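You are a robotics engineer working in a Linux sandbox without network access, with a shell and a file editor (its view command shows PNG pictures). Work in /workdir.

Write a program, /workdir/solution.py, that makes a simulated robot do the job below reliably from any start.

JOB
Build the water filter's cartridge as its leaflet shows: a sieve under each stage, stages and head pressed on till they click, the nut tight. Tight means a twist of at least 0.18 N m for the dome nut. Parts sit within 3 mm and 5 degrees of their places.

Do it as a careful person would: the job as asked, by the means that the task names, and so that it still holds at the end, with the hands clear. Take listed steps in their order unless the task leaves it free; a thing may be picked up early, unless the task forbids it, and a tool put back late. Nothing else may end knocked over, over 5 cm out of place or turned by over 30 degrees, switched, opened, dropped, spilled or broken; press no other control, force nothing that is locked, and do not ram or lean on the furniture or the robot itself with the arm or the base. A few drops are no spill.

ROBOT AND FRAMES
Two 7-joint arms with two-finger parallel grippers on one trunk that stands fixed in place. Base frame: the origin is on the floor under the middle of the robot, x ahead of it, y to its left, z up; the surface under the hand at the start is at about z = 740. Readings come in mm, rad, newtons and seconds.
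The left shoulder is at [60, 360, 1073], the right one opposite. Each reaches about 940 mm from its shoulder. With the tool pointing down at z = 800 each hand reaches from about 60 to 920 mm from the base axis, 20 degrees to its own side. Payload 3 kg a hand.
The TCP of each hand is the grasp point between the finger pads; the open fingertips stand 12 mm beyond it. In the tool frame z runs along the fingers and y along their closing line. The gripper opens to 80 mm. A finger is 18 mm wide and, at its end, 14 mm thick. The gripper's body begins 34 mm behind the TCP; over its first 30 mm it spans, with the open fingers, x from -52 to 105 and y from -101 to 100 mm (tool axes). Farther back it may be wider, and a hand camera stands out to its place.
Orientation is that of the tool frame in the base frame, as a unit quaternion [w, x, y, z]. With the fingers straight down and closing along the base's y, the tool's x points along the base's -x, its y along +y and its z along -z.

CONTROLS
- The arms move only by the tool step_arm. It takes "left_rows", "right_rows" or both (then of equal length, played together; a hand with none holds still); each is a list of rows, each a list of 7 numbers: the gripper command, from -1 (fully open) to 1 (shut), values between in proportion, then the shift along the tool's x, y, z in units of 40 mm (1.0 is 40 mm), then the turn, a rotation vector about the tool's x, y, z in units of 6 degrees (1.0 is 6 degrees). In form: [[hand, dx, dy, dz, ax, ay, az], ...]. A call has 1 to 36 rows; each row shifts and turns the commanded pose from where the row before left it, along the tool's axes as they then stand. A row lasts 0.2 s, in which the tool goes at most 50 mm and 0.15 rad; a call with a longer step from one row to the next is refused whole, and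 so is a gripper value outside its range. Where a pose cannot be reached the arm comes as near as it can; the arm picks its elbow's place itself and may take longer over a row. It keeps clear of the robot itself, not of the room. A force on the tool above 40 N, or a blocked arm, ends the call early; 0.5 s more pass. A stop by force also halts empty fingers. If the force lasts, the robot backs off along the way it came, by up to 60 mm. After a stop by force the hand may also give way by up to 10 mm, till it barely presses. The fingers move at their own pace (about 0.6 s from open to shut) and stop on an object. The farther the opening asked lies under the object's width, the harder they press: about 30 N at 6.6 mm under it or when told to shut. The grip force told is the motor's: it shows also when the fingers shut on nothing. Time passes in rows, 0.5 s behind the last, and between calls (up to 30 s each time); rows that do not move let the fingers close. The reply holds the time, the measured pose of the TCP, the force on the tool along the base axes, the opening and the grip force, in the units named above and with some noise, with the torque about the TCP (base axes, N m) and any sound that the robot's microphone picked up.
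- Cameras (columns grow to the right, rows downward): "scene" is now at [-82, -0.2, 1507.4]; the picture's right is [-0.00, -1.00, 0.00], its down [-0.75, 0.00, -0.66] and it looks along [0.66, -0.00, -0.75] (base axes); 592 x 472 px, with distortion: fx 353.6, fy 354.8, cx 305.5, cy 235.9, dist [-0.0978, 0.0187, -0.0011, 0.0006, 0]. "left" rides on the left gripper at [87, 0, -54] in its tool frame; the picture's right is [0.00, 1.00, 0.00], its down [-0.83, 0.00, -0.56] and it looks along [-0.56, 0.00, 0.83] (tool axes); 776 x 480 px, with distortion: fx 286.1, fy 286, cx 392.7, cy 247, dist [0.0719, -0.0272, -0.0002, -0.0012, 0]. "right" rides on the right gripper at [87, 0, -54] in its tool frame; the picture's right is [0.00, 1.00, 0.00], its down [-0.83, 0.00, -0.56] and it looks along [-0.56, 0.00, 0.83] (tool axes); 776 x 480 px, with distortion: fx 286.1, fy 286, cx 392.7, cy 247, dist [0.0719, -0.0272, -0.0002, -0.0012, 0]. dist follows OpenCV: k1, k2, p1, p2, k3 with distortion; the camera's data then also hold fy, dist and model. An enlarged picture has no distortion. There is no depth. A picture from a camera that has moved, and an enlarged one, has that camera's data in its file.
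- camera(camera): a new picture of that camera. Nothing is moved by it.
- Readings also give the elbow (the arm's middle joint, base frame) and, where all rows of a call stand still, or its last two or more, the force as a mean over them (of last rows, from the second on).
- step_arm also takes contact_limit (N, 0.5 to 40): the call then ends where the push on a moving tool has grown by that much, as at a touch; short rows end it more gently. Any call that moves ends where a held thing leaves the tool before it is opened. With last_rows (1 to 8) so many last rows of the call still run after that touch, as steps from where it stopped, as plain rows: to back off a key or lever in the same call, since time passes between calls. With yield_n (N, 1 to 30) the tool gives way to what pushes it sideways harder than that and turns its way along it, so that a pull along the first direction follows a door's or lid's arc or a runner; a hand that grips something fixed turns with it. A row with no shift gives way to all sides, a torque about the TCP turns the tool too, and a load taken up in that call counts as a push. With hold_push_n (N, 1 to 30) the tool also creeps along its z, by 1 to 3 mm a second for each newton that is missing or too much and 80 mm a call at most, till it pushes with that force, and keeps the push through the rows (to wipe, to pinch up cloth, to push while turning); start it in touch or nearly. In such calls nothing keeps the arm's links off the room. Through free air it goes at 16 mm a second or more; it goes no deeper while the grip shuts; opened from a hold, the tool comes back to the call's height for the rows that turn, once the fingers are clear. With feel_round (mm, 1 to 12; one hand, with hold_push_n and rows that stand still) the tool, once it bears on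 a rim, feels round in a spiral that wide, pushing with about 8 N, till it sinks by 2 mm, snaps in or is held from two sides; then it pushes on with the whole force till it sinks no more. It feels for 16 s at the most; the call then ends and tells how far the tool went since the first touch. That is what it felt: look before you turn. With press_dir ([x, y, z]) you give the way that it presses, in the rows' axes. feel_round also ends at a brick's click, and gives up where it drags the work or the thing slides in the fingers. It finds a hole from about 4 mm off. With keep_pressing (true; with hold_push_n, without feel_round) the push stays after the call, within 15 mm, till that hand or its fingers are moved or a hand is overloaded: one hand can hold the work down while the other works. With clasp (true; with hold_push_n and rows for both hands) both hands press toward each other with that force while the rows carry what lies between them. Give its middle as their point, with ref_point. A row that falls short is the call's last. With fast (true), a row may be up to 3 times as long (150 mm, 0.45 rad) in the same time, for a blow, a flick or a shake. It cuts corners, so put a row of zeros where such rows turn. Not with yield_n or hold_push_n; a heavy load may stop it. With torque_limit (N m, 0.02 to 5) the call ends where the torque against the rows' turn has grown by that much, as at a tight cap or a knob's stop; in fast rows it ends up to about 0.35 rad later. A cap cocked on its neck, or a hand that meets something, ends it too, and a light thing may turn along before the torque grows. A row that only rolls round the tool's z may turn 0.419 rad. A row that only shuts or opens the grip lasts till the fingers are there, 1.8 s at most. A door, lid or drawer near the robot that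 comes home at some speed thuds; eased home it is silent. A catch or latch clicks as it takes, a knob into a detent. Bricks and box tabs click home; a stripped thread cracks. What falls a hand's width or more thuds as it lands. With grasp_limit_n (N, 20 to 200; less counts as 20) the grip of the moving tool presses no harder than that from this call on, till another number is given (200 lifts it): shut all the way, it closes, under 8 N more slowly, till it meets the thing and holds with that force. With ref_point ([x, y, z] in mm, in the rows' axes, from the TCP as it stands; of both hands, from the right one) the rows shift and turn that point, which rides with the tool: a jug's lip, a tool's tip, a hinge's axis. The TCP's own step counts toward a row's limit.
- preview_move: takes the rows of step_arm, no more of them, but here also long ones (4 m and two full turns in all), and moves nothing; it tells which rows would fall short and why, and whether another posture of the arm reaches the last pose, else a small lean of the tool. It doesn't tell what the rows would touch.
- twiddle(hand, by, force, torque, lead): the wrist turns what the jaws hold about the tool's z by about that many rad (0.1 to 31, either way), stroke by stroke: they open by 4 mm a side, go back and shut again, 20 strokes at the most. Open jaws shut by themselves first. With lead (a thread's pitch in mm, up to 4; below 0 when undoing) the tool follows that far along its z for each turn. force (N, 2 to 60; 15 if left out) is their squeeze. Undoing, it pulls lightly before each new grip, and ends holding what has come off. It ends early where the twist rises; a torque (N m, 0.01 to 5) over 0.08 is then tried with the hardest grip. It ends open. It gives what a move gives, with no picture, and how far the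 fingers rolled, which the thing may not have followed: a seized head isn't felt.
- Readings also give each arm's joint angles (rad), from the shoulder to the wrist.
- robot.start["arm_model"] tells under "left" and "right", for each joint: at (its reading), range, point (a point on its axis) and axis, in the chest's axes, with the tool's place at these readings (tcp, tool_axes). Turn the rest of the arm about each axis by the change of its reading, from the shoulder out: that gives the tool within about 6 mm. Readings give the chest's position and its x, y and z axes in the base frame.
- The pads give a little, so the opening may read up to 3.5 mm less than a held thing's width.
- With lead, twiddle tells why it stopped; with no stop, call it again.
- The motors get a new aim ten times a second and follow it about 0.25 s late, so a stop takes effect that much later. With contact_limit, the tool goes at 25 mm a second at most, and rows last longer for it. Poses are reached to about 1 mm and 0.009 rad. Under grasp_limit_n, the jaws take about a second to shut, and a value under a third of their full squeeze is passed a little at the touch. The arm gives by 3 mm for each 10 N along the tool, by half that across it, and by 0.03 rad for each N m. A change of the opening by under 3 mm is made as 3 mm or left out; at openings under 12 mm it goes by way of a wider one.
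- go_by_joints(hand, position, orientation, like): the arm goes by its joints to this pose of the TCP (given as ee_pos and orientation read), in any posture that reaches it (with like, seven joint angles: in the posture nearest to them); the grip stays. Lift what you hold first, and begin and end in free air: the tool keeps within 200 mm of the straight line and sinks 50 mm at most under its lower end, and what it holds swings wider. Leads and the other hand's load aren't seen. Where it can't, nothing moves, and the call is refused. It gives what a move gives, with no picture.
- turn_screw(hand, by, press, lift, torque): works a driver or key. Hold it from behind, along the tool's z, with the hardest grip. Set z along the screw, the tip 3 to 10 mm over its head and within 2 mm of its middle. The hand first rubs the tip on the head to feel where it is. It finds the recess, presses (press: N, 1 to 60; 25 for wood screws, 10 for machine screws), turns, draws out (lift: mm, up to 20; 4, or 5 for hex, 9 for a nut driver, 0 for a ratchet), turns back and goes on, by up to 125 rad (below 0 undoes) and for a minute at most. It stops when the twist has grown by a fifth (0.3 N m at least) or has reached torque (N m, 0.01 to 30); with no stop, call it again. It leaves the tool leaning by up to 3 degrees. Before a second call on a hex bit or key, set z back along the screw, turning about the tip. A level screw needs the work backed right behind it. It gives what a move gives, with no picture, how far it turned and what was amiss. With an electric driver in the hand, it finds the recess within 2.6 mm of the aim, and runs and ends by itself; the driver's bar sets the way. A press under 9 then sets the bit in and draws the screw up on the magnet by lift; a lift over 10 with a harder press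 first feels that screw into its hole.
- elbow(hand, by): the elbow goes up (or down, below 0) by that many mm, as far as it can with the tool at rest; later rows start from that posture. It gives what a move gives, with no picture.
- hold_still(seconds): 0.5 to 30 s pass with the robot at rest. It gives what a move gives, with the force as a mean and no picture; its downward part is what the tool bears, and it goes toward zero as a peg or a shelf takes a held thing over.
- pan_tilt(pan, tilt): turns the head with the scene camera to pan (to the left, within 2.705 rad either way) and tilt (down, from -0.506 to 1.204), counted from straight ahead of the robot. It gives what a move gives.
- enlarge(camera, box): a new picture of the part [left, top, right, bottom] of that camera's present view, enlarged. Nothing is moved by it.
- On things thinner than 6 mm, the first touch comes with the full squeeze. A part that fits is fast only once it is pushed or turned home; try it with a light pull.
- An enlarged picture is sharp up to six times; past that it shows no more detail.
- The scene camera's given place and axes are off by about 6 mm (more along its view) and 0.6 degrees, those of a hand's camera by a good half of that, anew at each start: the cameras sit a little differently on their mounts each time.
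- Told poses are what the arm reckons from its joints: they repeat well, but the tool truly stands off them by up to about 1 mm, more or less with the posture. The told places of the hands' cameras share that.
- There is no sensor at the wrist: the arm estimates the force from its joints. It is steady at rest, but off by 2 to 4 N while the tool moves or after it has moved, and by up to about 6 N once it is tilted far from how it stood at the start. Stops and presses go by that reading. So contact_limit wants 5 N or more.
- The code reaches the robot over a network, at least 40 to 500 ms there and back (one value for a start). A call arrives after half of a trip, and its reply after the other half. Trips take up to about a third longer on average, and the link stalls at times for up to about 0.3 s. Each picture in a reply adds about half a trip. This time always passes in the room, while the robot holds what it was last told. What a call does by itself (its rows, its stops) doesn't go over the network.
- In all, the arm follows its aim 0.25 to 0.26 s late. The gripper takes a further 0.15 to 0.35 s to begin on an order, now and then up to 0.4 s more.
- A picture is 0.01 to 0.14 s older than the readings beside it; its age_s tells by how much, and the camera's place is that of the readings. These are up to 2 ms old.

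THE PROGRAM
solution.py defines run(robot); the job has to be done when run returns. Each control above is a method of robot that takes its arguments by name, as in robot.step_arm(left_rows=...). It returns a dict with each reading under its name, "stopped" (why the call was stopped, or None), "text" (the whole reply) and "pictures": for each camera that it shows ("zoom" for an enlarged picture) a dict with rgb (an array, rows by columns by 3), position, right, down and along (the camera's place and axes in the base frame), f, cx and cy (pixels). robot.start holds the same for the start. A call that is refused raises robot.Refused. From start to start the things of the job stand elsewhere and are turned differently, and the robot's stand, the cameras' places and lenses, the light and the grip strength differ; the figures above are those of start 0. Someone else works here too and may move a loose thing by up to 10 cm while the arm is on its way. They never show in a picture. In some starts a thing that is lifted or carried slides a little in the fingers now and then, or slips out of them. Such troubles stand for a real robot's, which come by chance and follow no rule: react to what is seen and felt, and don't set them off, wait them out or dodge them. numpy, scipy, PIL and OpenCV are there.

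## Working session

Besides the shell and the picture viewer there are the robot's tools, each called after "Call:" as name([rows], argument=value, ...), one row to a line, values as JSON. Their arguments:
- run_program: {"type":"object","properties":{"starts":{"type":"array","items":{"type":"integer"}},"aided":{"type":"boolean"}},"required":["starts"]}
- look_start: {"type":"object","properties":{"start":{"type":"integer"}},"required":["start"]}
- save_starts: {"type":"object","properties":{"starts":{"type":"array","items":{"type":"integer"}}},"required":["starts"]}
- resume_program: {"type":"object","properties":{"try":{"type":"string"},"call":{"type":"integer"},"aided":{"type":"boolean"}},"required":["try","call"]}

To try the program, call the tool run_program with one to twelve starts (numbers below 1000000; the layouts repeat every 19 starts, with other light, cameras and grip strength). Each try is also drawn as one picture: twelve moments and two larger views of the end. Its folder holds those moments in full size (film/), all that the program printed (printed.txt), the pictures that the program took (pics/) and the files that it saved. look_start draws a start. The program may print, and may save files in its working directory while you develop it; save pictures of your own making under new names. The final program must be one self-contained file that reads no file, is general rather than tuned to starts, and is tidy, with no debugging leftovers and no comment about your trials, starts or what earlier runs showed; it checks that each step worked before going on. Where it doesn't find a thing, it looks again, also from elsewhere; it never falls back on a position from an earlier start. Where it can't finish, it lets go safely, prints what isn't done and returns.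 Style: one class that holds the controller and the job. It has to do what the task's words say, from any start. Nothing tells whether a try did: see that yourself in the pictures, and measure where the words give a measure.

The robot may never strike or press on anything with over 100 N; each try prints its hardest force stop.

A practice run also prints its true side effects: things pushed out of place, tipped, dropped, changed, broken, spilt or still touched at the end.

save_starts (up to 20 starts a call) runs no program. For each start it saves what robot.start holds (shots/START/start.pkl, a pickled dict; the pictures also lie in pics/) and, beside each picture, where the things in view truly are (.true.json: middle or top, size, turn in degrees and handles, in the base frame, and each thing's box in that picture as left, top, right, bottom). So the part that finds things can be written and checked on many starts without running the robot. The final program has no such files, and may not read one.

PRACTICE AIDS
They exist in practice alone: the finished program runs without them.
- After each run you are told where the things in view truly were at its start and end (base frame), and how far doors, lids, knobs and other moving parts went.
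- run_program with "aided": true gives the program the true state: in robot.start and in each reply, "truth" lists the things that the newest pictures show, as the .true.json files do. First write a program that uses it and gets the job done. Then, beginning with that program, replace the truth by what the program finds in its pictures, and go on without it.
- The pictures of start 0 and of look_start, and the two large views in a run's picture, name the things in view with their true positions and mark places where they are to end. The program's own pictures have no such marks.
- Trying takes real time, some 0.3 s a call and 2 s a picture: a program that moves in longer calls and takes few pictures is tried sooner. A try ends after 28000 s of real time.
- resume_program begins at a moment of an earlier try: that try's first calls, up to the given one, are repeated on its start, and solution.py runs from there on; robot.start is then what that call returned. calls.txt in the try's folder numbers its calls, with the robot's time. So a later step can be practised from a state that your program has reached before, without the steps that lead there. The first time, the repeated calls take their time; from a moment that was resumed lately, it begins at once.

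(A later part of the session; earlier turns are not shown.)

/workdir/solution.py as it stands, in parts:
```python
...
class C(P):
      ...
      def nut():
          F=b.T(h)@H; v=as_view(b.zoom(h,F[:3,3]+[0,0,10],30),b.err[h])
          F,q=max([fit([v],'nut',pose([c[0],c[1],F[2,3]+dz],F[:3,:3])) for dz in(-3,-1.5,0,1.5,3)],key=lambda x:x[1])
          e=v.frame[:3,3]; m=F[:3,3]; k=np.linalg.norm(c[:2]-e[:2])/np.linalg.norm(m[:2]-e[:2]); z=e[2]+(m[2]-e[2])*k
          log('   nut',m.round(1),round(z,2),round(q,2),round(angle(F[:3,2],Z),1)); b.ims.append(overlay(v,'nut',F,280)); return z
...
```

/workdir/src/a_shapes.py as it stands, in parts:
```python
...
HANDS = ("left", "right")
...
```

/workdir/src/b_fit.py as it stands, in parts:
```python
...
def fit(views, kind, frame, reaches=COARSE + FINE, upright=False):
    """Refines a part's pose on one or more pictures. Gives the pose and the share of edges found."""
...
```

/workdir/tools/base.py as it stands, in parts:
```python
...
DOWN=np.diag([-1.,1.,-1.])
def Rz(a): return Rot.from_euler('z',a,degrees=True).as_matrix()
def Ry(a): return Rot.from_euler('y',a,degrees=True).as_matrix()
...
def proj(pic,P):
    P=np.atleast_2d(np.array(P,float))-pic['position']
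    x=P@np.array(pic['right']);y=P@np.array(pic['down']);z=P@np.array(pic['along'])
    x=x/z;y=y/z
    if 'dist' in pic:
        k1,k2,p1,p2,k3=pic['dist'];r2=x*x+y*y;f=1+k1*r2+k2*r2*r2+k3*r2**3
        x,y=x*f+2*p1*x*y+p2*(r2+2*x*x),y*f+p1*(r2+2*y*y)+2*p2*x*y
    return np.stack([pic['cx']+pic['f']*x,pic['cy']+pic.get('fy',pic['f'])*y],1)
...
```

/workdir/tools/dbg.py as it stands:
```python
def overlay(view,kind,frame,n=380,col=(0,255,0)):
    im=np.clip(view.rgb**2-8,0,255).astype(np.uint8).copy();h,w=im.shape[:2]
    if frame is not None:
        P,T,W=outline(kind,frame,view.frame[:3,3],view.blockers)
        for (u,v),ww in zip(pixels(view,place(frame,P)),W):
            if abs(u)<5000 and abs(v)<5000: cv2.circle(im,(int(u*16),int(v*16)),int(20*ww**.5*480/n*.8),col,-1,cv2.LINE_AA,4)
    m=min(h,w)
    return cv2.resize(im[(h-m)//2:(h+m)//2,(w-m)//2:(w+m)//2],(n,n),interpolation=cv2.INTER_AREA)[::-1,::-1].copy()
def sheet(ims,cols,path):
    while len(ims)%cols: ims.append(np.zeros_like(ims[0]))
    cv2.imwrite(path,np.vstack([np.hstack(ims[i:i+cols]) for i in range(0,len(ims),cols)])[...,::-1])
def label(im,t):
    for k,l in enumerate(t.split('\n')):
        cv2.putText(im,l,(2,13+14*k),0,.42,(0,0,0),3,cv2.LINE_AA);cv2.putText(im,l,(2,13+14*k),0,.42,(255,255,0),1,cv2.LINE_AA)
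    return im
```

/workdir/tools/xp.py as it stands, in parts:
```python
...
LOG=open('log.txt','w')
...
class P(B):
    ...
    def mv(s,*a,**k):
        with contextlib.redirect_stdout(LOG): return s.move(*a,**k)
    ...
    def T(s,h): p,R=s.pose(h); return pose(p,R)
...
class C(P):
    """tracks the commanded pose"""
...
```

```bash
cd /workdir; L=$(ls -d runs/* | tail -1)/log.txt; grep -v '^move' $L | sed "s/(right hand)//; s/stopped in row/STOP/; s/None//g; s/, /,/g" | cut -c1-150 | awk '/^  down/{print substr($0,1,70); next}{print}' | grep -v '^grip' | tail -n +6
```

```text
see seal shut [ 544.29 -166.89  758.92] tilt 0.29 q 0.87 in tool [-3.11 -0.31  6.08]
see seal over [ 637.84  -38.72 1030.58] tilt 0.14 q 0.87 in tool [-3.17 -0.36  6.31]
  down [ 635.75  -39.11 1026.66] [-0.7,-0.5,5.4] [-0.1,0.05,0.04] 41.4
  down [ 635.67  -39.24 1014.57] [0.9,0.8,8.9] [-0.09,0.1,-0.03] 40.7 
  down [635.97 -38.35 998.97] [-0.7,-0.6,8.9] [-0.05,-0.11,0.0] 40.7  
see seal low [636.66 -37.35 999.12] tilt 0.63 q 0.82 in tool [-1.34 -0.24  4.88]
push [ 634.6  -38.7 1005.3] [-0.2,0.6,6.4] 
push [ 634.8  -39.  1002.9] [-1.6,0.8,8.8] 
push [ 634.4  -39.1 1000. ] [-0.7,0.4,8.5] 
push [634.6 -39.  996.9] [-0.9,0.3,7.7] 
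push [634.8 -39.2 993.6] [-2.2,-0.3,8.7] 
push [634.6 -39.2 990.3] [-1.2,-0.5,7.5] 
push [634.6 -39.6 987.6] [-1.3,-0.8,7.7] 
push [634.4 -39.4 984.8] [0.1,-0.2,9.6] 
push [634.4 -39.1 982.1] [1.5,0.5,8.8] 
push [634.4 -38.8 979.3] [1.0,0.4,8.4] 
push [634.8 -38.6 978.6] [1.4,0.5,12.5] 
push [635.3 -39.  978.6] [1.1,1.1,19.7] 
see seal placed [635.48 -37.94 972.06] tilt 1.12 q 0.87 in tool [23.62  2.06 25.1 ]
see dome  [ 760.22 -130.62  752.87] tilt 1.04 q 0.83 in tool [ 6.32 -2.08 80.35]
[ 635.1  -39.  1023.2]
[634.6 -39.2 983.7]
[634.4 -38.3 979.3]
[634.1 -38.6 977.5]
[634.1 -38.9 976.3]
[634.7 -39.3 976.4]
see dome placed [634.88 -38.23 977.17] tilt 1.04 q 0.79 in tool [23.1  -0.86 67.82]
see nut lying [ 491.41 -306.19  751.98] tilt 0.56 q 0.84 in tool [-1.46  1.14 68.82]
see nut lifted [ 490.62 -307.62  821.9 ] tilt 0.56 q 0.86 in tool [-2.1  -0.05 13.9 ]
['left_ee_pos: [635.1,-38.7,963.7]','left_orientation: [0.586,0.385,0.607,-0.374]','left_ft_force: [1.5,0.1,-1.1]','left_mean force: [1.53,-0.23,-0.89
see nut over [ 633.56  -37.75 1033.41] tilt 0.38 q 0.87 in tool [-1.83 -0.29 13.9 ]
  down [ 633.96  -38.83 1031.  ] [0.7,-0.4,0.3] [0.05,0.03,-0.06] 18.9
  down [ 634.1   -38.29 1030.1 ] [1.2,2.1,-0.2] [0.01,-0.1,-0.07] 17.8
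  down [ 634.1   -38.39 1030.1 ] [1.1,2.3,-0.2] [0.01,-0.11,-0.08] 17.
  down [ 634.18  -38.11 1030.  ] [0.9,2.4,2.6] [-0.05,-0.12,-0.07] 17.
  down [ 634.    -38.19 1029.7 ] [1.2,1.4,4.4] [0.07,-0.12,-0.1] 17.8 
NUT ON 459.3
turn 0 [ 633.6  -39.6 1043.1] [6.2,0.2,4.2] [-0.07,0.17,-0.02] [-0.29,-0.14,0.01] 17.8  
turn 0 [ 633.9  -38.9 1043. ] [1.4,-2.6,3.8] [0.03,-0.01,0.0] [-0.4,0.03,0.09] 17.8  
   nut [ 637.2  -39.9 1027.5] 1028.34 0.57 9.2
turn 1 [ 635.2  -37.8 1038.6] [4.1,-1.2,0.2] [-0.12,0.12,0.01] [-0.42,-0.1,-0.07] 17.8  
turn 1 [ 634.9  -38.  1038.2] [-0.2,-5.3,-0.4] [0.06,-0.05,-0.08] [-0.58,0.23,-0.03] 17.8  
   nut [ 635.4  -31.5 1033. ] 1027.39 0.52 6.0
turn 2 [ 635.3  -37.6 1037.8] [3.6,-2.3,-1.4] [0.09,-0.04,-0.05] [-0.46,-0.14,0.12] 17.8  
turn 2 [ 635.   -38.1 1037.3] [-0.9,-4.0,0.5] [0.04,-0.08,-0.05] [-0.49,0.12,0.27] 17.8  
   nut [ 635.7  -29.1 1033.4] 1026.14 0.56 11.9
turn 3 [ 635.3  -37.9 1035.6] [1.9,-2.7,-0.5] [-0.02,-0.05,-0.15] [-0.34,-0.18,0.19] 17.8  
turn 3 [ 635.2  -38.3 1035.3] [0.2,-2.3,0.2] [-0.04,0.14,0.06] [-0.42,0.06,0.16] 17.8  
   nut [ 636.   -30.4 1031.7] 1025.47 0.51 6.8
turn 4 [ 635.5  -37.8 1035.3] [2.6,-2.4,-0.9] [-0.1,-0.04,-0.04] [-0.28,-0.14,0.13] 17.8  
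turn 4 [ 635.   -38.2 1034.9] [-0.6,-3.7,0.5] [-0.16,0.06,-0.02] [-0.49,-0.03,0.16] 17.8  
   nut [ 636.4  -31.4 1030.5] 1024.86 0.52 6.9
turn 5 [ 635.7  -37.9 1035.3] [3.6,-2.0,-0.4] [-0.05,0.0,-0.13] [-0.14,-0.14,0.09] 17.8  
turn 5 [ 635.2  -38.2 1034.9] [-0.5,-3.2,-0.3] [-0.24,0.09,-0.11] [-0.34,0.01,0.15] 17.8  
   nut [ 636.   -29.8 1030.5] 1023.55 0.53 7.1
turn 6 [ 635.8  -37.7 1034.3] [1.2,-1.9,1.4] [-0.05,-0.06,0.03] [-0.19,-0.12,0.11] 17.8  
turn 6 [ 635.1  -38.7 1034.2] [-0.3,-3.1,1.7] [-0.05,0.14,0.07] [-0.26,0.08,0.13] 17.8  
   nut [ 635.2  -31.4 1029.4] 1023.76 0.6 4.1
turn 7 [ 635.9  -37.9 1034.7] [2.8,-2.0,1.5] [-0.05,-0.02,-0.09] [-0.24,-0.13,0.06] 17.8  
turn 7 [ 635.5  -38.1 1034.5] [-1.3,-3.5,1.5] [-0.1,-0.13,0.01] [-0.37,0.18,0.02] 17.8  
   nut [ 635.7  -33.3 1027.3] 1023.0 0.57 8.2
turn 8 [ 636.5  -38.2 1034.2] [2.7,-1.5,2.5] [-0.06,-0.03,-0.04] [-0.15,-0.05,0.02] 17.8  
turn 8 [ 635.4  -39.2 1034.1] [-0.9,-4.3,3.0] [0.02,0.13,-0.05] [-0.3,0.11,0.05] 17.8  
   nut [ 635.6  -32.7 1026.8] 1022.01 0.51 8.2
turn 9 [ 636.3  -38.3 1034.5] [3.1,0.0,4.3] [-0.36,0.02,-0.16] [-0.15,-0.2,0.03] 17.8  
turn 9 [ 635.2  -39.  1034.2] [-3.0,-5.3,5.0] [-0.01,0.05,0.04] [-0.39,0.14,-0.05] 17.8  
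   nut [ 634.6  -37.1 1024.2] 1022.88 0.57 5.2
turn 10 [ 634.7  -36.8 1034.2] [0.5,0.0,-0.3] [-0.07,-0.02,0.07] [0.07,-0.12,0.03] 18.1 STOP 2 : the torque grew by the amount asked; the commanded po
TIGHT 555.8
more 0 168.9 [0.8,1.1,-1.1] [-0.03,0.06,0.24] [0.11,-0.31,-0.11] 18.5  
more 1 162.8 [1.2,0.7,-0.3] [-0.05,0.17,0.13] [0.06,-0.28,-0.04] 18.9  
more 2 156.6 [1.1,0.4,-0.3] [-0.02,-0.12,0.06] [0.19,0.11,0.04] 18.9  
more 3 150.6 [2.4,-0.1,-0.4] [-0.04,-0.21,0.07] [0.15,0.02,0.08] 18.9  
more 4 144.5 [1.4,0.0,0.0] [-0.14,0.13,0.09] [-0.03,-0.26,0.17] 18.5  
more 5 138.3 [2.8,-2.1,-0.8] [0.07,-0.05,-0.09] [-0.05,-0.22,0.15] 18.1  
more 6 132.7 [3.6,-0.7,-0.9] [0.03,0.07,0.18] [0.05,-0.18,-0.1] 17.8  
more 7 126.8 [2.4,-1.2,0.0] [-0.09,-0.15,0.26] [0.23,-0.02,-0.18] 18.1  
more 8 121.0 [1.5,-1.3,-0.8] [-0.03,-0.1,0.32] [0.24,0.03,-0.21] 18.5  
more 9 115.1 [2.6,-2.6,-1.0] [-0.02,0.01,0.3] [0.14,-0.06,-0.33] 18.9  
more 10 109.3 [0.8,-2.1,-0.3] [-0.14,-0.06,0.44] [0.25,-0.04,-0.42] 19.2  
more 11 103.2 [0.4,-2.6,0.6] [-0.02,-0.08,0.44] [0.19,0.0,-0.49] 19.2  
more 12 97.3 [1.0,-3.0,-0.4] [-0.03,0.18,0.39] [0.21,-0.11,-0.4] 19.2  
more 13 91.4 [-0.2,-2.5,-0.7] [-0.24,0.08,0.43] [0.05,-0.1,-0.43] 19.2  
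   nut [ 636.2  -39.  1021.9] 1022.44 0.62 1.3
```

```bash
cd /workdir
cat > tools/x3.py <<'E'
def run(robot):
    b=C(robot); D={'joints':[],'model':robot.start['arm_model'],'start':{k:v for k,v in robot.start.items() if k not in('pictures',)}}
    call=b.call
    def rec(name,**k):
        r=call(name,**k)
        if name=='step_arm': D['joints'].append((k,{h:(b.T(h),r[h+'_joint angles']) for h in HANDS},r['stopped']))
        return r
    b.call=rec
    def pack(p): return dict(p,rgb=cv2.imencode('.jpg',p['rgb'],[1,96])[1])
    truth={(t['name'],tuple(t['centre'])):t for t in robot.start['truth']}
    for h,s in zip(HANDS,(1,-1)):
        b.mv(h,[660,s*250-30,1150],Ry(20)@DOWN)
    for h in HANDS:
        r=b.call('enlarge',camera=h,box=[0,0,776,480]); D[h]=pack(r['pictures']['zoom']); D[h+'_tool']=b.T(h)
        truth.update({(t['name'],tuple(t['centre'])):t for t in r['truth']})
        D[h+'_full']=pack(b.call('camera',camera=h)['pictures'][h])
    D['truth']=list(truth.values()); D['parts']=[]
    for t in D['truth']:
        if 'leaflet' in t['name'] or 'board' in t['name']: continue
        h='left' if t['centre'][1]>-30 else 'right'
        D['parts'].append((t,h,pack(b.zoom(h,np.array(t['centre'])+[4,-3,0],70))))
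    c=np.array([t['centre'] for t in D['truth'] if 'cage' in t['name']][0]); c[2]=752
    b.mv('left',[380,480,1080],DOWN)
    for h,s in (('right',-1),('left',1)):
        D['cal'+h]=[]
        for yaw,tilt,d in [(0,0,230),(s*70,15,260),(-s*70,15,260)]:
            with contextlib.redirect_stdout(LOG): b.view(h,c+[0,0,50],Rz(yaw)@Ry(tilt)@DOWN,d)
            D['cal'+h].append(pack(b.zoom(h,c+[0,0,50],72)))
        b.mv(h,[380,s*480,1080],DOWN)
    r=b.call('camera',camera='scene'); D['scene']=pack(r['pictures']['scene']); D['end']={k:v for k,v in b.last.items() if k!='pictures'}
    u,v=proj(r['pictures']['scene'],c+[100,0,60])[0]
    D['scenezoom']=pack(b.call('enlarge',camera='scene',box=[int(u-170),int(max(v-110,0)),int(u+170),int(v+140)])['pictures']['zoom'])
    pickle.dump(D,open('data.pkl','wb'))
E
cat src/a_shapes.py src/b_fit.py tools/dbg.py tools/base.py tools/xp.py tools/x3.py > solution.py
```

```text
(no output)
```

Call:
run_program(starts=[19,21,22,23,24,29,30,32,33,36,37], aided=true)

```text
start 19: the program ran to its end; ended at 47 s after 36 calls; force stops 0; side effects: none; picture: runs/011_start19/film.png
truly, at the start (base frame, mm): sieve disc middle [528.0, 190.0, 758.0], turned 51.0 degrees; sieve disc middle [621.0, 235.0, 758.0], turned -84.0 degrees; sieve disc middle [418.0, 145.0, 747.0], turned -149.0 degrees; sieve disc middle [505.0, 289.0, 758.0], turned 154.0 degrees; rubber seal middle [584.0, -116.0, 762.0], turned -84.0 degrees; ceramic dome middle [676.0, -250.0, 774.0], turned -112.0 degrees; clay bead stage middle [759.0, -339.0, 763.0], turned -152.0 degrees; sand stage middle [783.0, 19.0, 775.0], turned 25.0 degrees; zeolite stage middle [737.0, -131.0, 775.0], turned 155.0 degrees; carbon stage middle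 [642.0, 329.0, 775.0], turned -109.0 degrees; cartridge head middle [670.0, -146.0, 772.0], turned 9.0 degrees; dome nut middle [557.0, -257.0, 762.0], turned 100.0 degrees; mineral stone cage middle [654.0, 27.0, 784.0], turned -84.0 degrees; filter parts board middle [654.0, 27.0, 750.0], turned -84.0 degrees; syrup stand leaflet middle [902.0, 280.0, 873.0], turned -84.0 degrees
truly, at the end (base frame, mm): sieve disc middle [528.0, 190.0, 758.0], turned 51.0 degrees; sieve disc middle [621.0, 235.0, 758.0], turned -84.0 degrees; sieve disc middle [418.0, 145.0, 747.0], turned -149.0 degrees; sieve disc middle [505.0, 289.0, 758.0], turned 154.0 degrees; rubber seal middle [584.0, -116.0, 762.0], turned -84.0 degrees; ceramic dome middle [676.0, -250.0, 774.0], turned -112.0 degrees; clay bead stage middle [759.0, -339.0, 763.0], turned -152.0 degrees; sand stage middle [783.0, 19.0, 775.0], turned 25.0 degrees; zeolite stage middle [737.0, -131.0, 775.0], turned 155.0 degrees; carbon stage middle [642.0, 329.0, 775.0], turned -109.0 degrees; cartridge head middle [670.0, -146.0, 772.0], turned 9.0 degrees; dome nut middle [557.0, -257.0, 762.0], turned 100.0 degrees

start 21: the program ran to its end; ended at 32 s after 36 calls; force stops 0; side effects: none; picture: runs/011_start21/film.png
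truly, at the start (base frame, mm): sieve disc middle [498.0, -37.0, 747.0], turned 116.0 degrees; sieve disc middle [680.0, -9.0, 758.0], turned 101.0 degrees; sieve disc middle [579.0, -25.0, 758.0], turned -87.0 degrees; sieve disc middle [638.0, 159.0, 758.0], turned 55.0 degrees; rubber seal middle [601.0, -315.0, 762.0], turned -87.0 degrees; ceramic dome middle [682.0, -444.0, 774.0], turned 112.0 degrees; clay bead stage middle [802.0, -231.0, 775.0], turned -155.0 degrees; sand stage middle [762.0, -40.0, 775.0], turned 15.0 degrees; zeolite stage middle [818.0, -405.0, 775.0], turned -178.0 degrees; carbon stage middle [765.0, 130.0, 775.0], turned -144.0 degrees; cartridge head middle [685.0, -300.0, 793.0], turned -87.0 degrees; dome nut middle [856.0, -528.0, 748.0], turned 37.0 degrees; mineral stone cage middle [678.0, -175.0, 784.0], turned -87.0 degrees; filter parts board middle [678.0, -175.0, 750.0], turned -87.0 degrees; syrup stand leaflet middle [938.0, 66.0, 873.0], turned -87.0 degrees
truly, at the end (base frame, mm): sieve disc middle [498.0, -37.0, 747.0], turned 116.0 degrees; sieve disc middle [680.0, -9.0, 758.0], turned 101.0 degrees; sieve disc middle [579.0, -25.0, 758.0], turned -87.0 degrees; sieve disc middle [638.0, 159.0, 758.0], turned 55.0 degrees; rubber seal middle [601.0, -315.0, 762.0], turned -87.0 degrees; ceramic dome middle [682.0, -444.0, 774.0], turned 112.0 degrees; clay bead stage middle [802.0, -231.0, 775.0], turned -155.0 degrees; sand stage middle [762.0, -40.0, 775.0], turned 15.0 degrees; zeolite stage middle [818.0, -405.0, 775.0], turned -178.0 degrees; carbon stage middle [765.0, 130.0, 775.0], turned -144.0 degrees; cartridge head middle [685.0, -300.0, 793.0], turned -87.0 degrees; dome nut middle [856.0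, -528.0, 748.0], turned 37.0 degrees; mineral stone cage middle [678.0, -175.0, 784.0], turned -87.0 degrees; filter parts board middle [678.0, -175.0, 750.0], turned -87.0 degrees; filter cartridge leaflet middle [965.0, -383.0, 873.0], turned -87.0 degrees

start 22: the program ran to its end; ended at 50 s after 36 calls; force stops 0; side effects: none; picture: runs/011_start22/film.png
truly, at the start (base frame, mm): sieve disc middle [640.0, 162.0, 758.0], turned -87.0 degrees; sieve disc middle [643.0, 238.0, 758.0], turned -176.0 degrees; sieve disc middle [500.0, 190.0, 757.0], turned -119.0 degrees; sieve disc middle [599.0, 335.0, 758.0], turned -33.0 degrees; rubber seal middle [572.0, -101.0, 762.0], turned -87.0 degrees; ceramic dome middle [646.0, -188.0, 774.0], turned -87.0 degrees; clay bead stage middle [728.0, -334.0, 763.0], turned 122.0 degrees; sand stage middle [776.0, -79.0, 775.0], turned -4.0 degrees; zeolite stage middle [632.0, -279.0, 775.0], turned -5.0 degrees; carbon stage middle [733.0, 155.0, 775.0], turned -91.0 degrees; cartridge head middle [482.0, -165.0, 760.0], turned 6.0 degrees; dome nut middle [744.0, -155.0, 762.0], turned -134.0 degrees; syrup stand leaflet middle [915.0, 275.0, 873.0], turned -87.0 degrees; mineral stone cage middle [651.0, 38.0, 784.0], turned -87.0 degrees; filter parts board middle [651.0, 38.0, 750.0], turned -87.0 degrees
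truly, at the end (base frame, mm): sieve disc middle [640.0, 162.0, 758.0], turned -87.0 degrees; sieve disc middle [643.0, 238.0, 758.0], turned -176.0 degrees; sieve disc middle [500.0, 190.0, 757.0], turned -119.0 degrees; sieve disc middle [599.0, 335.0, 758.0], turned -33.0 degrees; rubber seal middle [572.0, -101.0, 762.0], turned -87.0 degrees; ceramic dome middle [646.0, -188.0, 774.0], turned -87.0 degrees; clay bead stage middle [728.0, -334.0, 763.0], turned 122.0 degrees; sand stage middle [776.0, -79.0, 775.0], turned -4.0 degrees; zeolite stage middle [632.0, -279.0, 775.0], turned -5.0 degrees; carbon stage middle [733.0, 155.0, 775.0], turned -91.0 degrees; cartridge head middle [482.0, -165.0, 760.0], turned 6.0 degrees; dome nut middle [744.0, -155.0, 762.0], turned -134.0 degrees

start 23: the program ran to its end; ended at 45 s after 36 calls; force stops 0; side effects: none; picture: runs/011_start23/film.png
truly, at the start (base frame, mm): sieve disc middle [650.0, 61.0, 758.0], turned -94.0 degrees; sieve disc middle [652.0, 146.0, 758.0], turned -94.0 degrees; sieve disc middle [397.0, 16.0, 747.0], turned -171.0 degrees; sieve disc middle [543.0, 201.0, 758.0], turned 153.0 degrees; rubber seal middle [550.0, -192.0, 762.0], turned -94.0 degrees; ceramic dome middle [728.0, -444.0, 762.0], turned -82.0 degrees; clay bead stage middle [591.0, -352.0, 775.0], turned -49.0 degrees; sand stage middle [779.0, -34.0, 775.0], turned -2.0 degrees; zeolite stage middle [723.0, -198.0, 775.0], turned -143.0 degrees; carbon stage middle [735.0, 139.0, 775.0], turned -100.0 degrees; cartridge head middle [389.0, -287.0, 760.0], turned 76.0 degrees; dome nut middle [456.0, -288.0, 748.0], turned -138.0 degrees; mineral stone cage middle [646.0, -64.0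, 784.0], turned -94.0 degrees; filter parts board middle [646.0, -64.0, 750.0], turned -94.0 degrees; filter cartridge leaflet middle [896.0, -334.0, 873.0], turned -96.0 degrees
truly, at the end (base frame, mm): sieve disc middle [650.0, 61.0, 758.0], turned -94.0 degrees; sieve disc middle [652.0, 146.0, 758.0], turned -94.0 degrees; sieve disc middle [397.0, 16.0, 747.0], turned -171.0 degrees; sieve disc middle [543.0, 201.0, 758.0], turned 153.0 degrees; rubber seal middle [550.0, -192.0, 762.0], turned -94.0 degrees; ceramic dome middle [728.0, -444.0, 762.0], turned -82.0 degrees; clay bead stage middle [591.0, -352.0, 775.0], turned -49.0 degrees; sand stage middle [779.0, -34.0, 775.0], turned -2.0 degrees; zeolite stage middle [723.0, -198.0, 775.0], turned -143.0 degrees; carbon stage middle [735.0, 139.0, 775.0], turned -100.0 degrees; cartridge head middle [389.0, -287.0, 760.0], turned 76.0 degrees; dome nut middle [456.0, -288.0, 748.0], turned -138.0 degrees

start 24: the program ran to its end; ended at 44 s after 36 calls; force stops 0; side effects: none; picture: runs/011_start24/film.png
truly, at the start (base frame, mm): sieve disc middle [516.0, 161.0, 758.0], turned -96.0 degrees; sieve disc middle [610.0, 197.0, 758.0], turned 97.0 degrees; sieve disc middle [366.0, 138.0, 747.0], turned -82.0 degrees; sieve disc middle [626.0, 374.0, 747.0], turned 2.0 degrees; rubber seal middle [522.0, -124.0, 762.0], turned -91.0 degrees; ceramic dome middle [604.0, -360.0, 768.0], turned -9.0 degrees; clay bead stage middle [494.0, -264.0, 775.0], turned -149.0 degrees; sand stage middle [529.0, 252.0, 775.0], turned 102.0 degrees; zeolite stage middle [737.0, -146.0, 775.0], turned 173.0 degrees; carbon stage middle [690.0, 287.0, 775.0], turned -91.0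 degrees; cartridge head middle [607.0, -116.0, 793.0], turned -91.0 degrees; dome nut middle [673.0, -366.0, 750.0], turned 116.0 degrees; mineral stone cage middle [609.0, 9.0, 784.0], turned -91.0 degrees; filter cartridge leaflet middle [879.0, -221.0, 873.0], turned -91.0 degrees; filter parts board middle [609.0, 9.0, 750.0], turned -91.0 degrees; syrup stand leaflet middle [888.0, 228.0, 873.0], turned -91.0 degrees
truly, at the end (base frame, mm): sieve disc middle [516.0, 161.0, 758.0], turned -96.0 degrees; sieve disc middle [610.0, 197.0, 758.0], turned 97.0 degrees; sieve disc middle [366.0, 138.0, 747.0], turned -82.0 degrees; sieve disc middle [626.0, 374.0, 747.0], turned 2.0 degrees; rubber seal middle [522.0, -124.0, 762.0], turned -91.0 degrees; ceramic dome middle [604.0, -360.0, 768.0], turned -9.0 degrees; clay bead stage middle [494.0, -264.0, 775.0], turned -149.0 degrees; sand stage middle [529.0, 252.0, 775.0], turned 102.0 degrees; zeolite stage middle [737.0, -146.0, 775.0], turned 173.0 degrees; carbon stage middle [690.0, 287.0, 775.0], turned -91.0 degrees; cartridge head middle [607.0, -116.0, 793.0], turned -91.0 degrees; dome nut middle [673.0, -366.0, 750.0], turned 116.0 degrees

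start 29: the program ran to its end; ended at 44 s after 36 calls; force stops 0; side effects: none; picture: runs/011_start29/film.png
truly, at the start (base frame, mm): sieve disc middle [627.0, 139.0, 758.0], turned -90.0 degrees; sieve disc middle [623.0, 224.0, 758.0], turned -90.0 degrees; sieve disc middle [542.0, 169.0, 758.0], turned -90.0 degrees; sieve disc middle [748.0, 128.0, 758.0], turned 94.0 degrees; rubber seal middle [547.0, -121.0, 762.0], turned -90.0 degrees; ceramic dome middle [497.0, -219.0, 774.0], turned -161.0 degrees; clay bead stage middle [588.0, -224.0, 775.0], turned 62.0 degrees; sand stage middle [463.0, 293.0, 763.0], turned -86.0 degrees; zeolite stage middle [748.0, -62.0, 775.0], turned -48.0 degrees; carbon stage middle [595.0, 350.0, 775.0], turned 20.0 degrees; cartridge head middle [632.0, -111.0, 793.0], turned -90.0 degrees; dome nut middle [601.0, -366.0, 748.0], turned -10.0 degrees; mineral stone cage middle [632.0, 14.0, 784.0], turned -90.0 degrees; filter parts board middle [632.0, 14.0, 750.0], turned -90.0 degrees; filter cartridge leaflet middle [910.0, -233.0, 873.0], turned -89.0 degrees; syrup stand leaflet middle [906.0, 239.0, 873.0], turned -90.0 degrees
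truly, at the end (base frame, mm): sieve disc middle [627.0, 139.0, 758.0], turned -90.0 degrees; sieve disc middle [623.0, 224.0, 758.0], turned -90.0 degrees; sieve disc middle [542.0, 169.0, 758.0], turned -90.0 degrees; sieve disc middle [748.0, 128.0, 758.0], turned 94.0 degrees; rubber seal middle [547.0, -121.0, 762.0], turned -90.0 degrees; ceramic dome middle [497.0, -219.0, 774.0], turned -161.0 degrees; clay bead stage middle [588.0, -224.0, 775.0], turned 62.0 degrees; sand stage middle [463.0, 293.0, 763.0], turned -86.0 degrees; zeolite stage middle [748.0, -62.0, 775.0], turned -48.0 degrees; carbon stage middle [595.0, 350.0, 775.0], turned 20.0 degrees; cartridge head middle [632.0, -111.0, 793.0], turned -90.0 degrees; dome nut middle [601.0, -366.0, 748.0], turned -10.0 degrees

start 30: the program ran to its end; ended at 47 s after 36 calls; force stops 0; side effects: none; picture: runs/011_start30/film.png
truly, at the start (base frame, mm): sieve disc middle [657.0, 61.0, 758.0], turned -88.0 degrees; sieve disc middle [671.0, 132.0, 758.0], turned -10.0 degrees; sieve disc middle [495.0, 138.0, 747.0], turned -140.0 degrees; sieve disc middle [570.0, 160.0, 758.0], turned 172.0 degrees; rubber seal middle [588.0, -202.0, 762.0], turned -88.0 degrees; ceramic dome middle [785.0, 2.0, 774.0], turned 168.0 degrees; clay bead stage middle [515.0, -283.0, 769.0], turned 106.0 degrees; sand stage middle [804.0, -99.0, 775.0], turned 92.0 degrees; zeolite stage middle [665.0, -383.0, 775.0], turned 78.0 degrees; carbon stage middle [691.0, 263.0, 775.0], turned -47.0 degrees; cartridge head middle [673.0, -189.0, 793.0], turned -88.0 degrees; dome nut middle [782.0, -417.0, 753.0], turned 95.0 degrees; mineral stone cage middle [667.0, -64.0, 784.0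], turned -88.0 degrees; filter parts board middle [667.0, -64.0, 750.0], turned -88.0 degrees; filter cartridge leaflet middle [950.0, -277.0, 873.0], turned -88.0 degrees
truly, at the end (base frame, mm): sieve disc middle [657.0, 61.0, 758.0], turned -88.0 degrees; sieve disc middle [671.0, 132.0, 758.0], turned -10.0 degrees; sieve disc middle [495.0, 138.0, 747.0], turned -140.0 degrees; sieve disc middle [570.0, 160.0, 758.0], turned 172.0 degrees; rubber seal middle [588.0, -202.0, 762.0], turned -88.0 degrees; ceramic dome middle [785.0, 2.0, 774.0], turned 168.0 degrees; clay bead stage middle [515.0, -283.0, 769.0], turned 106.0 degrees; sand stage middle [804.0, -99.0, 775.0], turned 92.0 degrees; zeolite stage middle [665.0, -383.0, 775.0], turned 78.0 degrees; carbon stage middle [691.0, 263.0, 775.0], turned -47.0 degrees; cartridge head middle [673.0, -189.0, 793.0], turned -88.0 degrees; dome nut middle [782.0, -417.0, 753.0], turned 95.0 degrees

start 32: the program ran to its end; ended at 49 s after 36 calls; force stops 0; side effects: none; picture: runs/011_start32/film.png
truly, at the start (base frame, mm): sieve disc middle [694.0, 134.0, 758.0], turned -96.0 degrees; sieve disc middle [697.0, 220.0, 758.0], turned -96.0 degrees; sieve disc middle [628.0, 167.0, 758.0], turned -16.0 degrees; sieve disc middle [571.0, 313.0, 757.0], turned 106.0 degrees; rubber seal middle [588.0, -116.0, 762.0], turned -96.0 degrees; ceramic dome middle [807.0, -126.0, 774.0], turned -92.0 degrees; clay bead stage middle [699.0, -357.0, 769.0], turned 60.0 degrees; sand stage middle [668.0, 401.0, 768.0], turned -177.0 degrees; zeolite stage middle [806.0, -2.0, 775.0], turned 170.0 degrees; carbon stage middle [779.0, 339.0, 775.0], turned -83.0 degrees;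 cartridge head middle [469.0, -116.0, 760.0], turned -175.0 degrees; dome nut middle [620.0, -276.0, 762.0], turned -75.0 degrees; mineral stone cage middle [686.0, 10.0, 784.0], turned -96.0 degrees; filter parts board middle [686.0, 10.0, 750.0], turned -96.0 degrees
truly, at the end (base frame, mm): sieve disc middle [694.0, 134.0, 758.0], turned -96.0 degrees; sieve disc middle [697.0, 220.0, 758.0], turned -96.0 degrees; sieve disc middle [628.0, 167.0, 758.0], turned -16.0 degrees; sieve disc middle [571.0, 313.0, 757.0], turned 106.0 degrees; rubber seal middle [588.0, -116.0, 762.0], turned -96.0 degrees; ceramic dome middle [807.0, -126.0, 774.0], turned -92.0 degrees; clay bead stage middle [699.0, -357.0, 769.0], turned 60.0 degrees; sand stage middle [668.0, 401.0, 768.0], turned -177.0 degrees; zeolite stage middle [806.0, -2.0, 775.0], turned 170.0 degrees; carbon stage middle [779.0, 339.0, 775.0], turned -83.0 degrees; cartridge head middle [469.0, -116.0, 760.0], turned -175.0 degrees; dome nut middle [620.0, -276.0, 762.0], turned -75.0 degrees

start 33: the program ran to its end; ended at 38 s after 36 calls; force stops 0; side effects: none; picture: runs/011_start33/film.png
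truly, at the start (base frame, mm): sieve disc middle [626.0, 135.0, 758.0], turned -91.0 degrees; sieve disc middle [623.0, 220.0, 758.0], turned -91.0 degrees; sieve disc middle [378.0, 72.0, 747.0], turned -20.0 degrees; sieve disc middle [502.0, 258.0, 758.0], turned -6.0 degrees; rubber seal middle [540.0, -124.0, 762.0], turned -91.0 degrees; ceramic dome middle [595.0, -304.0, 774.0], turned 126.0 degrees; clay bead stage middle [701.0, -305.0, 775.0], turned -151.0 degrees; sand stage middle [730.0, 135.0, 775.0], turned 113.0 degrees; zeolite stage middle [740.0, -193.0, 775.0], turned 34.0 degrees; carbon stage middle [717.0, 397.0, 769.0], turned -167.0 degrees; cartridge head middle [463.0, -133.0, 765.0], turned 40.0 degrees; dome nut middle [678.0, -113.0, 762.0], turned 158.0 degrees; filter cartridge leaflet middle [897.0, -216.0, 873.0], turned -93.0 degrees; mineral stone cage middle [628.0, 9.0, 784.0], turned -91.0 degrees; filter parts board middle [628.0, 9.0, 750.0], turned -91.0 degrees
truly, at the end (base frame, mm): sieve disc middle [626.0, 135.0, 758.0], turned -91.0 degrees; sieve disc middle [623.0, 220.0, 758.0], turned -91.0 degrees; sieve disc middle [378.0, 72.0, 747.0], turned -20.0 degrees; sieve disc middle [502.0, 258.0, 758.0], turned -6.0 degrees; rubber seal middle [540.0, -124.0, 762.0], turned -91.0 degrees; ceramic dome middle [595.0, -304.0, 774.0], turned 126.0 degrees; clay bead stage middle [701.0, -305.0, 775.0], turned -151.0 degrees; sand stage middle [730.0, 135.0, 775.0], turned 113.0 degrees; zeolite stage middle [740.0, -193.0, 775.0], turned 34.0 degrees; carbon stage middle [717.0, 397.0, 769.0], turned -167.0 degrees; cartridge head middle [463.0, -133.0, 765.0], turned 40.0 degrees; dome nut middle [678.0,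 -113.0, 762.0], turned 158.0 degrees

start 36: the program ran to its end; ended at 39 s after 36 calls; force stops 0; side effects: none; picture: runs/011_start36/film.png
truly, at the start (base frame, mm): sieve disc middle [690.0, 77.0, 758.0], turned -86.0 degrees; sieve disc middle [679.0, 161.0, 758.0], turned -86.0 degrees; sieve disc middle [603.0, 101.0, 758.0], turned -86.0 degrees; sieve disc middle [527.0, 174.0, 753.0], turned -133.0 degrees; rubber seal middle [630.0, -188.0, 762.0], turned -86.0 degrees; ceramic dome middle [721.0, -329.0, 774.0], turned 88.0 degrees; clay bead stage middle [821.0, -372.0, 775.0], turned 89.0 degrees; sand stage middle [636.0, 305.0, 770.0], turned -106.0 degrees; zeolite stage middle [843.0, -266.0, 775.0], turned 68.0 degrees; carbon stage middle [788.0, 128.0, 775.0], turned 118.0 degrees; cartridge head middle [480.0, 93.0, 760.0], turned -178.0 degrees; dome nut middle [887.0, -192.0, 749.0], turned -94.0 degrees; mineral stone cage middle [704.0, -47.0, 784.0], turned -86.0 degrees; filter parts board middle [704.0, -47.0, 750.0], turned -86.0 degrees; filter cartridge leaflet middle [1001.0, -249.0, 873.0], turned -85.0 degrees
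truly, at the end (base frame, mm): sieve disc middle [690.0, 77.0, 758.0], turned -86.0 degrees; sieve disc middle [679.0, 161.0, 758.0], turned -86.0 degrees; sieve disc middle [603.0, 101.0, 758.0], turned -86.0 degrees; sieve disc middle [527.0, 174.0, 753.0], turned -133.0 degrees; rubber seal middle [630.0, -188.0, 762.0], turned -86.0 degrees; ceramic dome middle [721.0, -329.0, 774.0], turned 88.0 degrees; clay bead stage middle [821.0, -372.0, 775.0], turned 89.0 degrees; sand stage middle [636.0, 305.0, 770.0], turned -106.0 degrees; zeolite stage middle [843.0, -266.0, 775.0], turned 68.0 degrees; carbon stage middle [788.0, 128.0, 775.0], turned 118.0 degrees; cartridge head middle [480.0, 93.0, 760.0], turned -178.0 degrees; dome nut middle [887.0, -192.0, 749.0], turned -94.0 degrees

start 37: the program ran to its end; ended at 40 s after 36 calls; force stops 0; side effects: none; picture: runs/011_start37/film.png
truly, at the start (base frame, mm): sieve disc middle [693.0, 74.0, 758.0], turned -96.0 degrees; sieve disc middle [698.0, 159.0, 758.0], turned -96.0 degrees; sieve disc middle [612.0, 113.0, 758.0], turned -96.0 degrees; sieve disc middle [541.0, 219.0, 747.0], turned 120.0 degrees; rubber seal middle [586.0, -176.0, 762.0], turned -96.0 degrees; ceramic dome middle [580.0, -276.0, 774.0], turned -25.0 degrees; clay bead stage middle [764.0, -286.0, 775.0], turned -105.0 degrees; sand stage middle [789.0, 124.0, 775.0], turned -96.0 degrees; zeolite stage middle [760.0, -429.0, 768.0], turned 59.0 degrees; carbon stage middle [832.0, 325.0, 769.0], turned -18.0 degrees; cartridge head middle [675.0, -205.0, 772.0], turned -14.0 degrees; dome nut middle [644.0, -405.0, 750.0], turned -21.0 degrees; mineral stone cage middle [685.0, -51.0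, 784.0], turned -96.0 degrees; filter parts board middle [685.0, -51.0, 750.0], turned -96.0 degrees
truly, at the end (base frame, mm): sieve disc middle [693.0, 74.0, 758.0], turned -96.0 degrees; sieve disc middle [698.0, 159.0, 758.0], turned -96.0 degrees; sieve disc middle [612.0, 113.0, 758.0], turned -96.0 degrees; sieve disc middle [541.0, 219.0, 747.0], turned 120.0 degrees; rubber seal middle [586.0, -176.0, 762.0], turned -96.0 degrees; ceramic dome middle [580.0, -276.0, 774.0], turned -25.0 degrees; clay bead stage middle [764.0, -286.0, 775.0], turned -105.0 degrees; sand stage middle [789.0, 124.0, 775.0], turned -96.0 degrees; zeolite stage middle [760.0, -429.0, 768.0], turned 59.0 degrees; carbon stage middle [832.0, 325.0, 769.0], turned -18.0 degrees; cartridge head middle [675.0, -205.0, 772.0], turned -14.0 degrees; dome nut middle [644.0, -405.0, 750.0], turned -21.0 degrees
```

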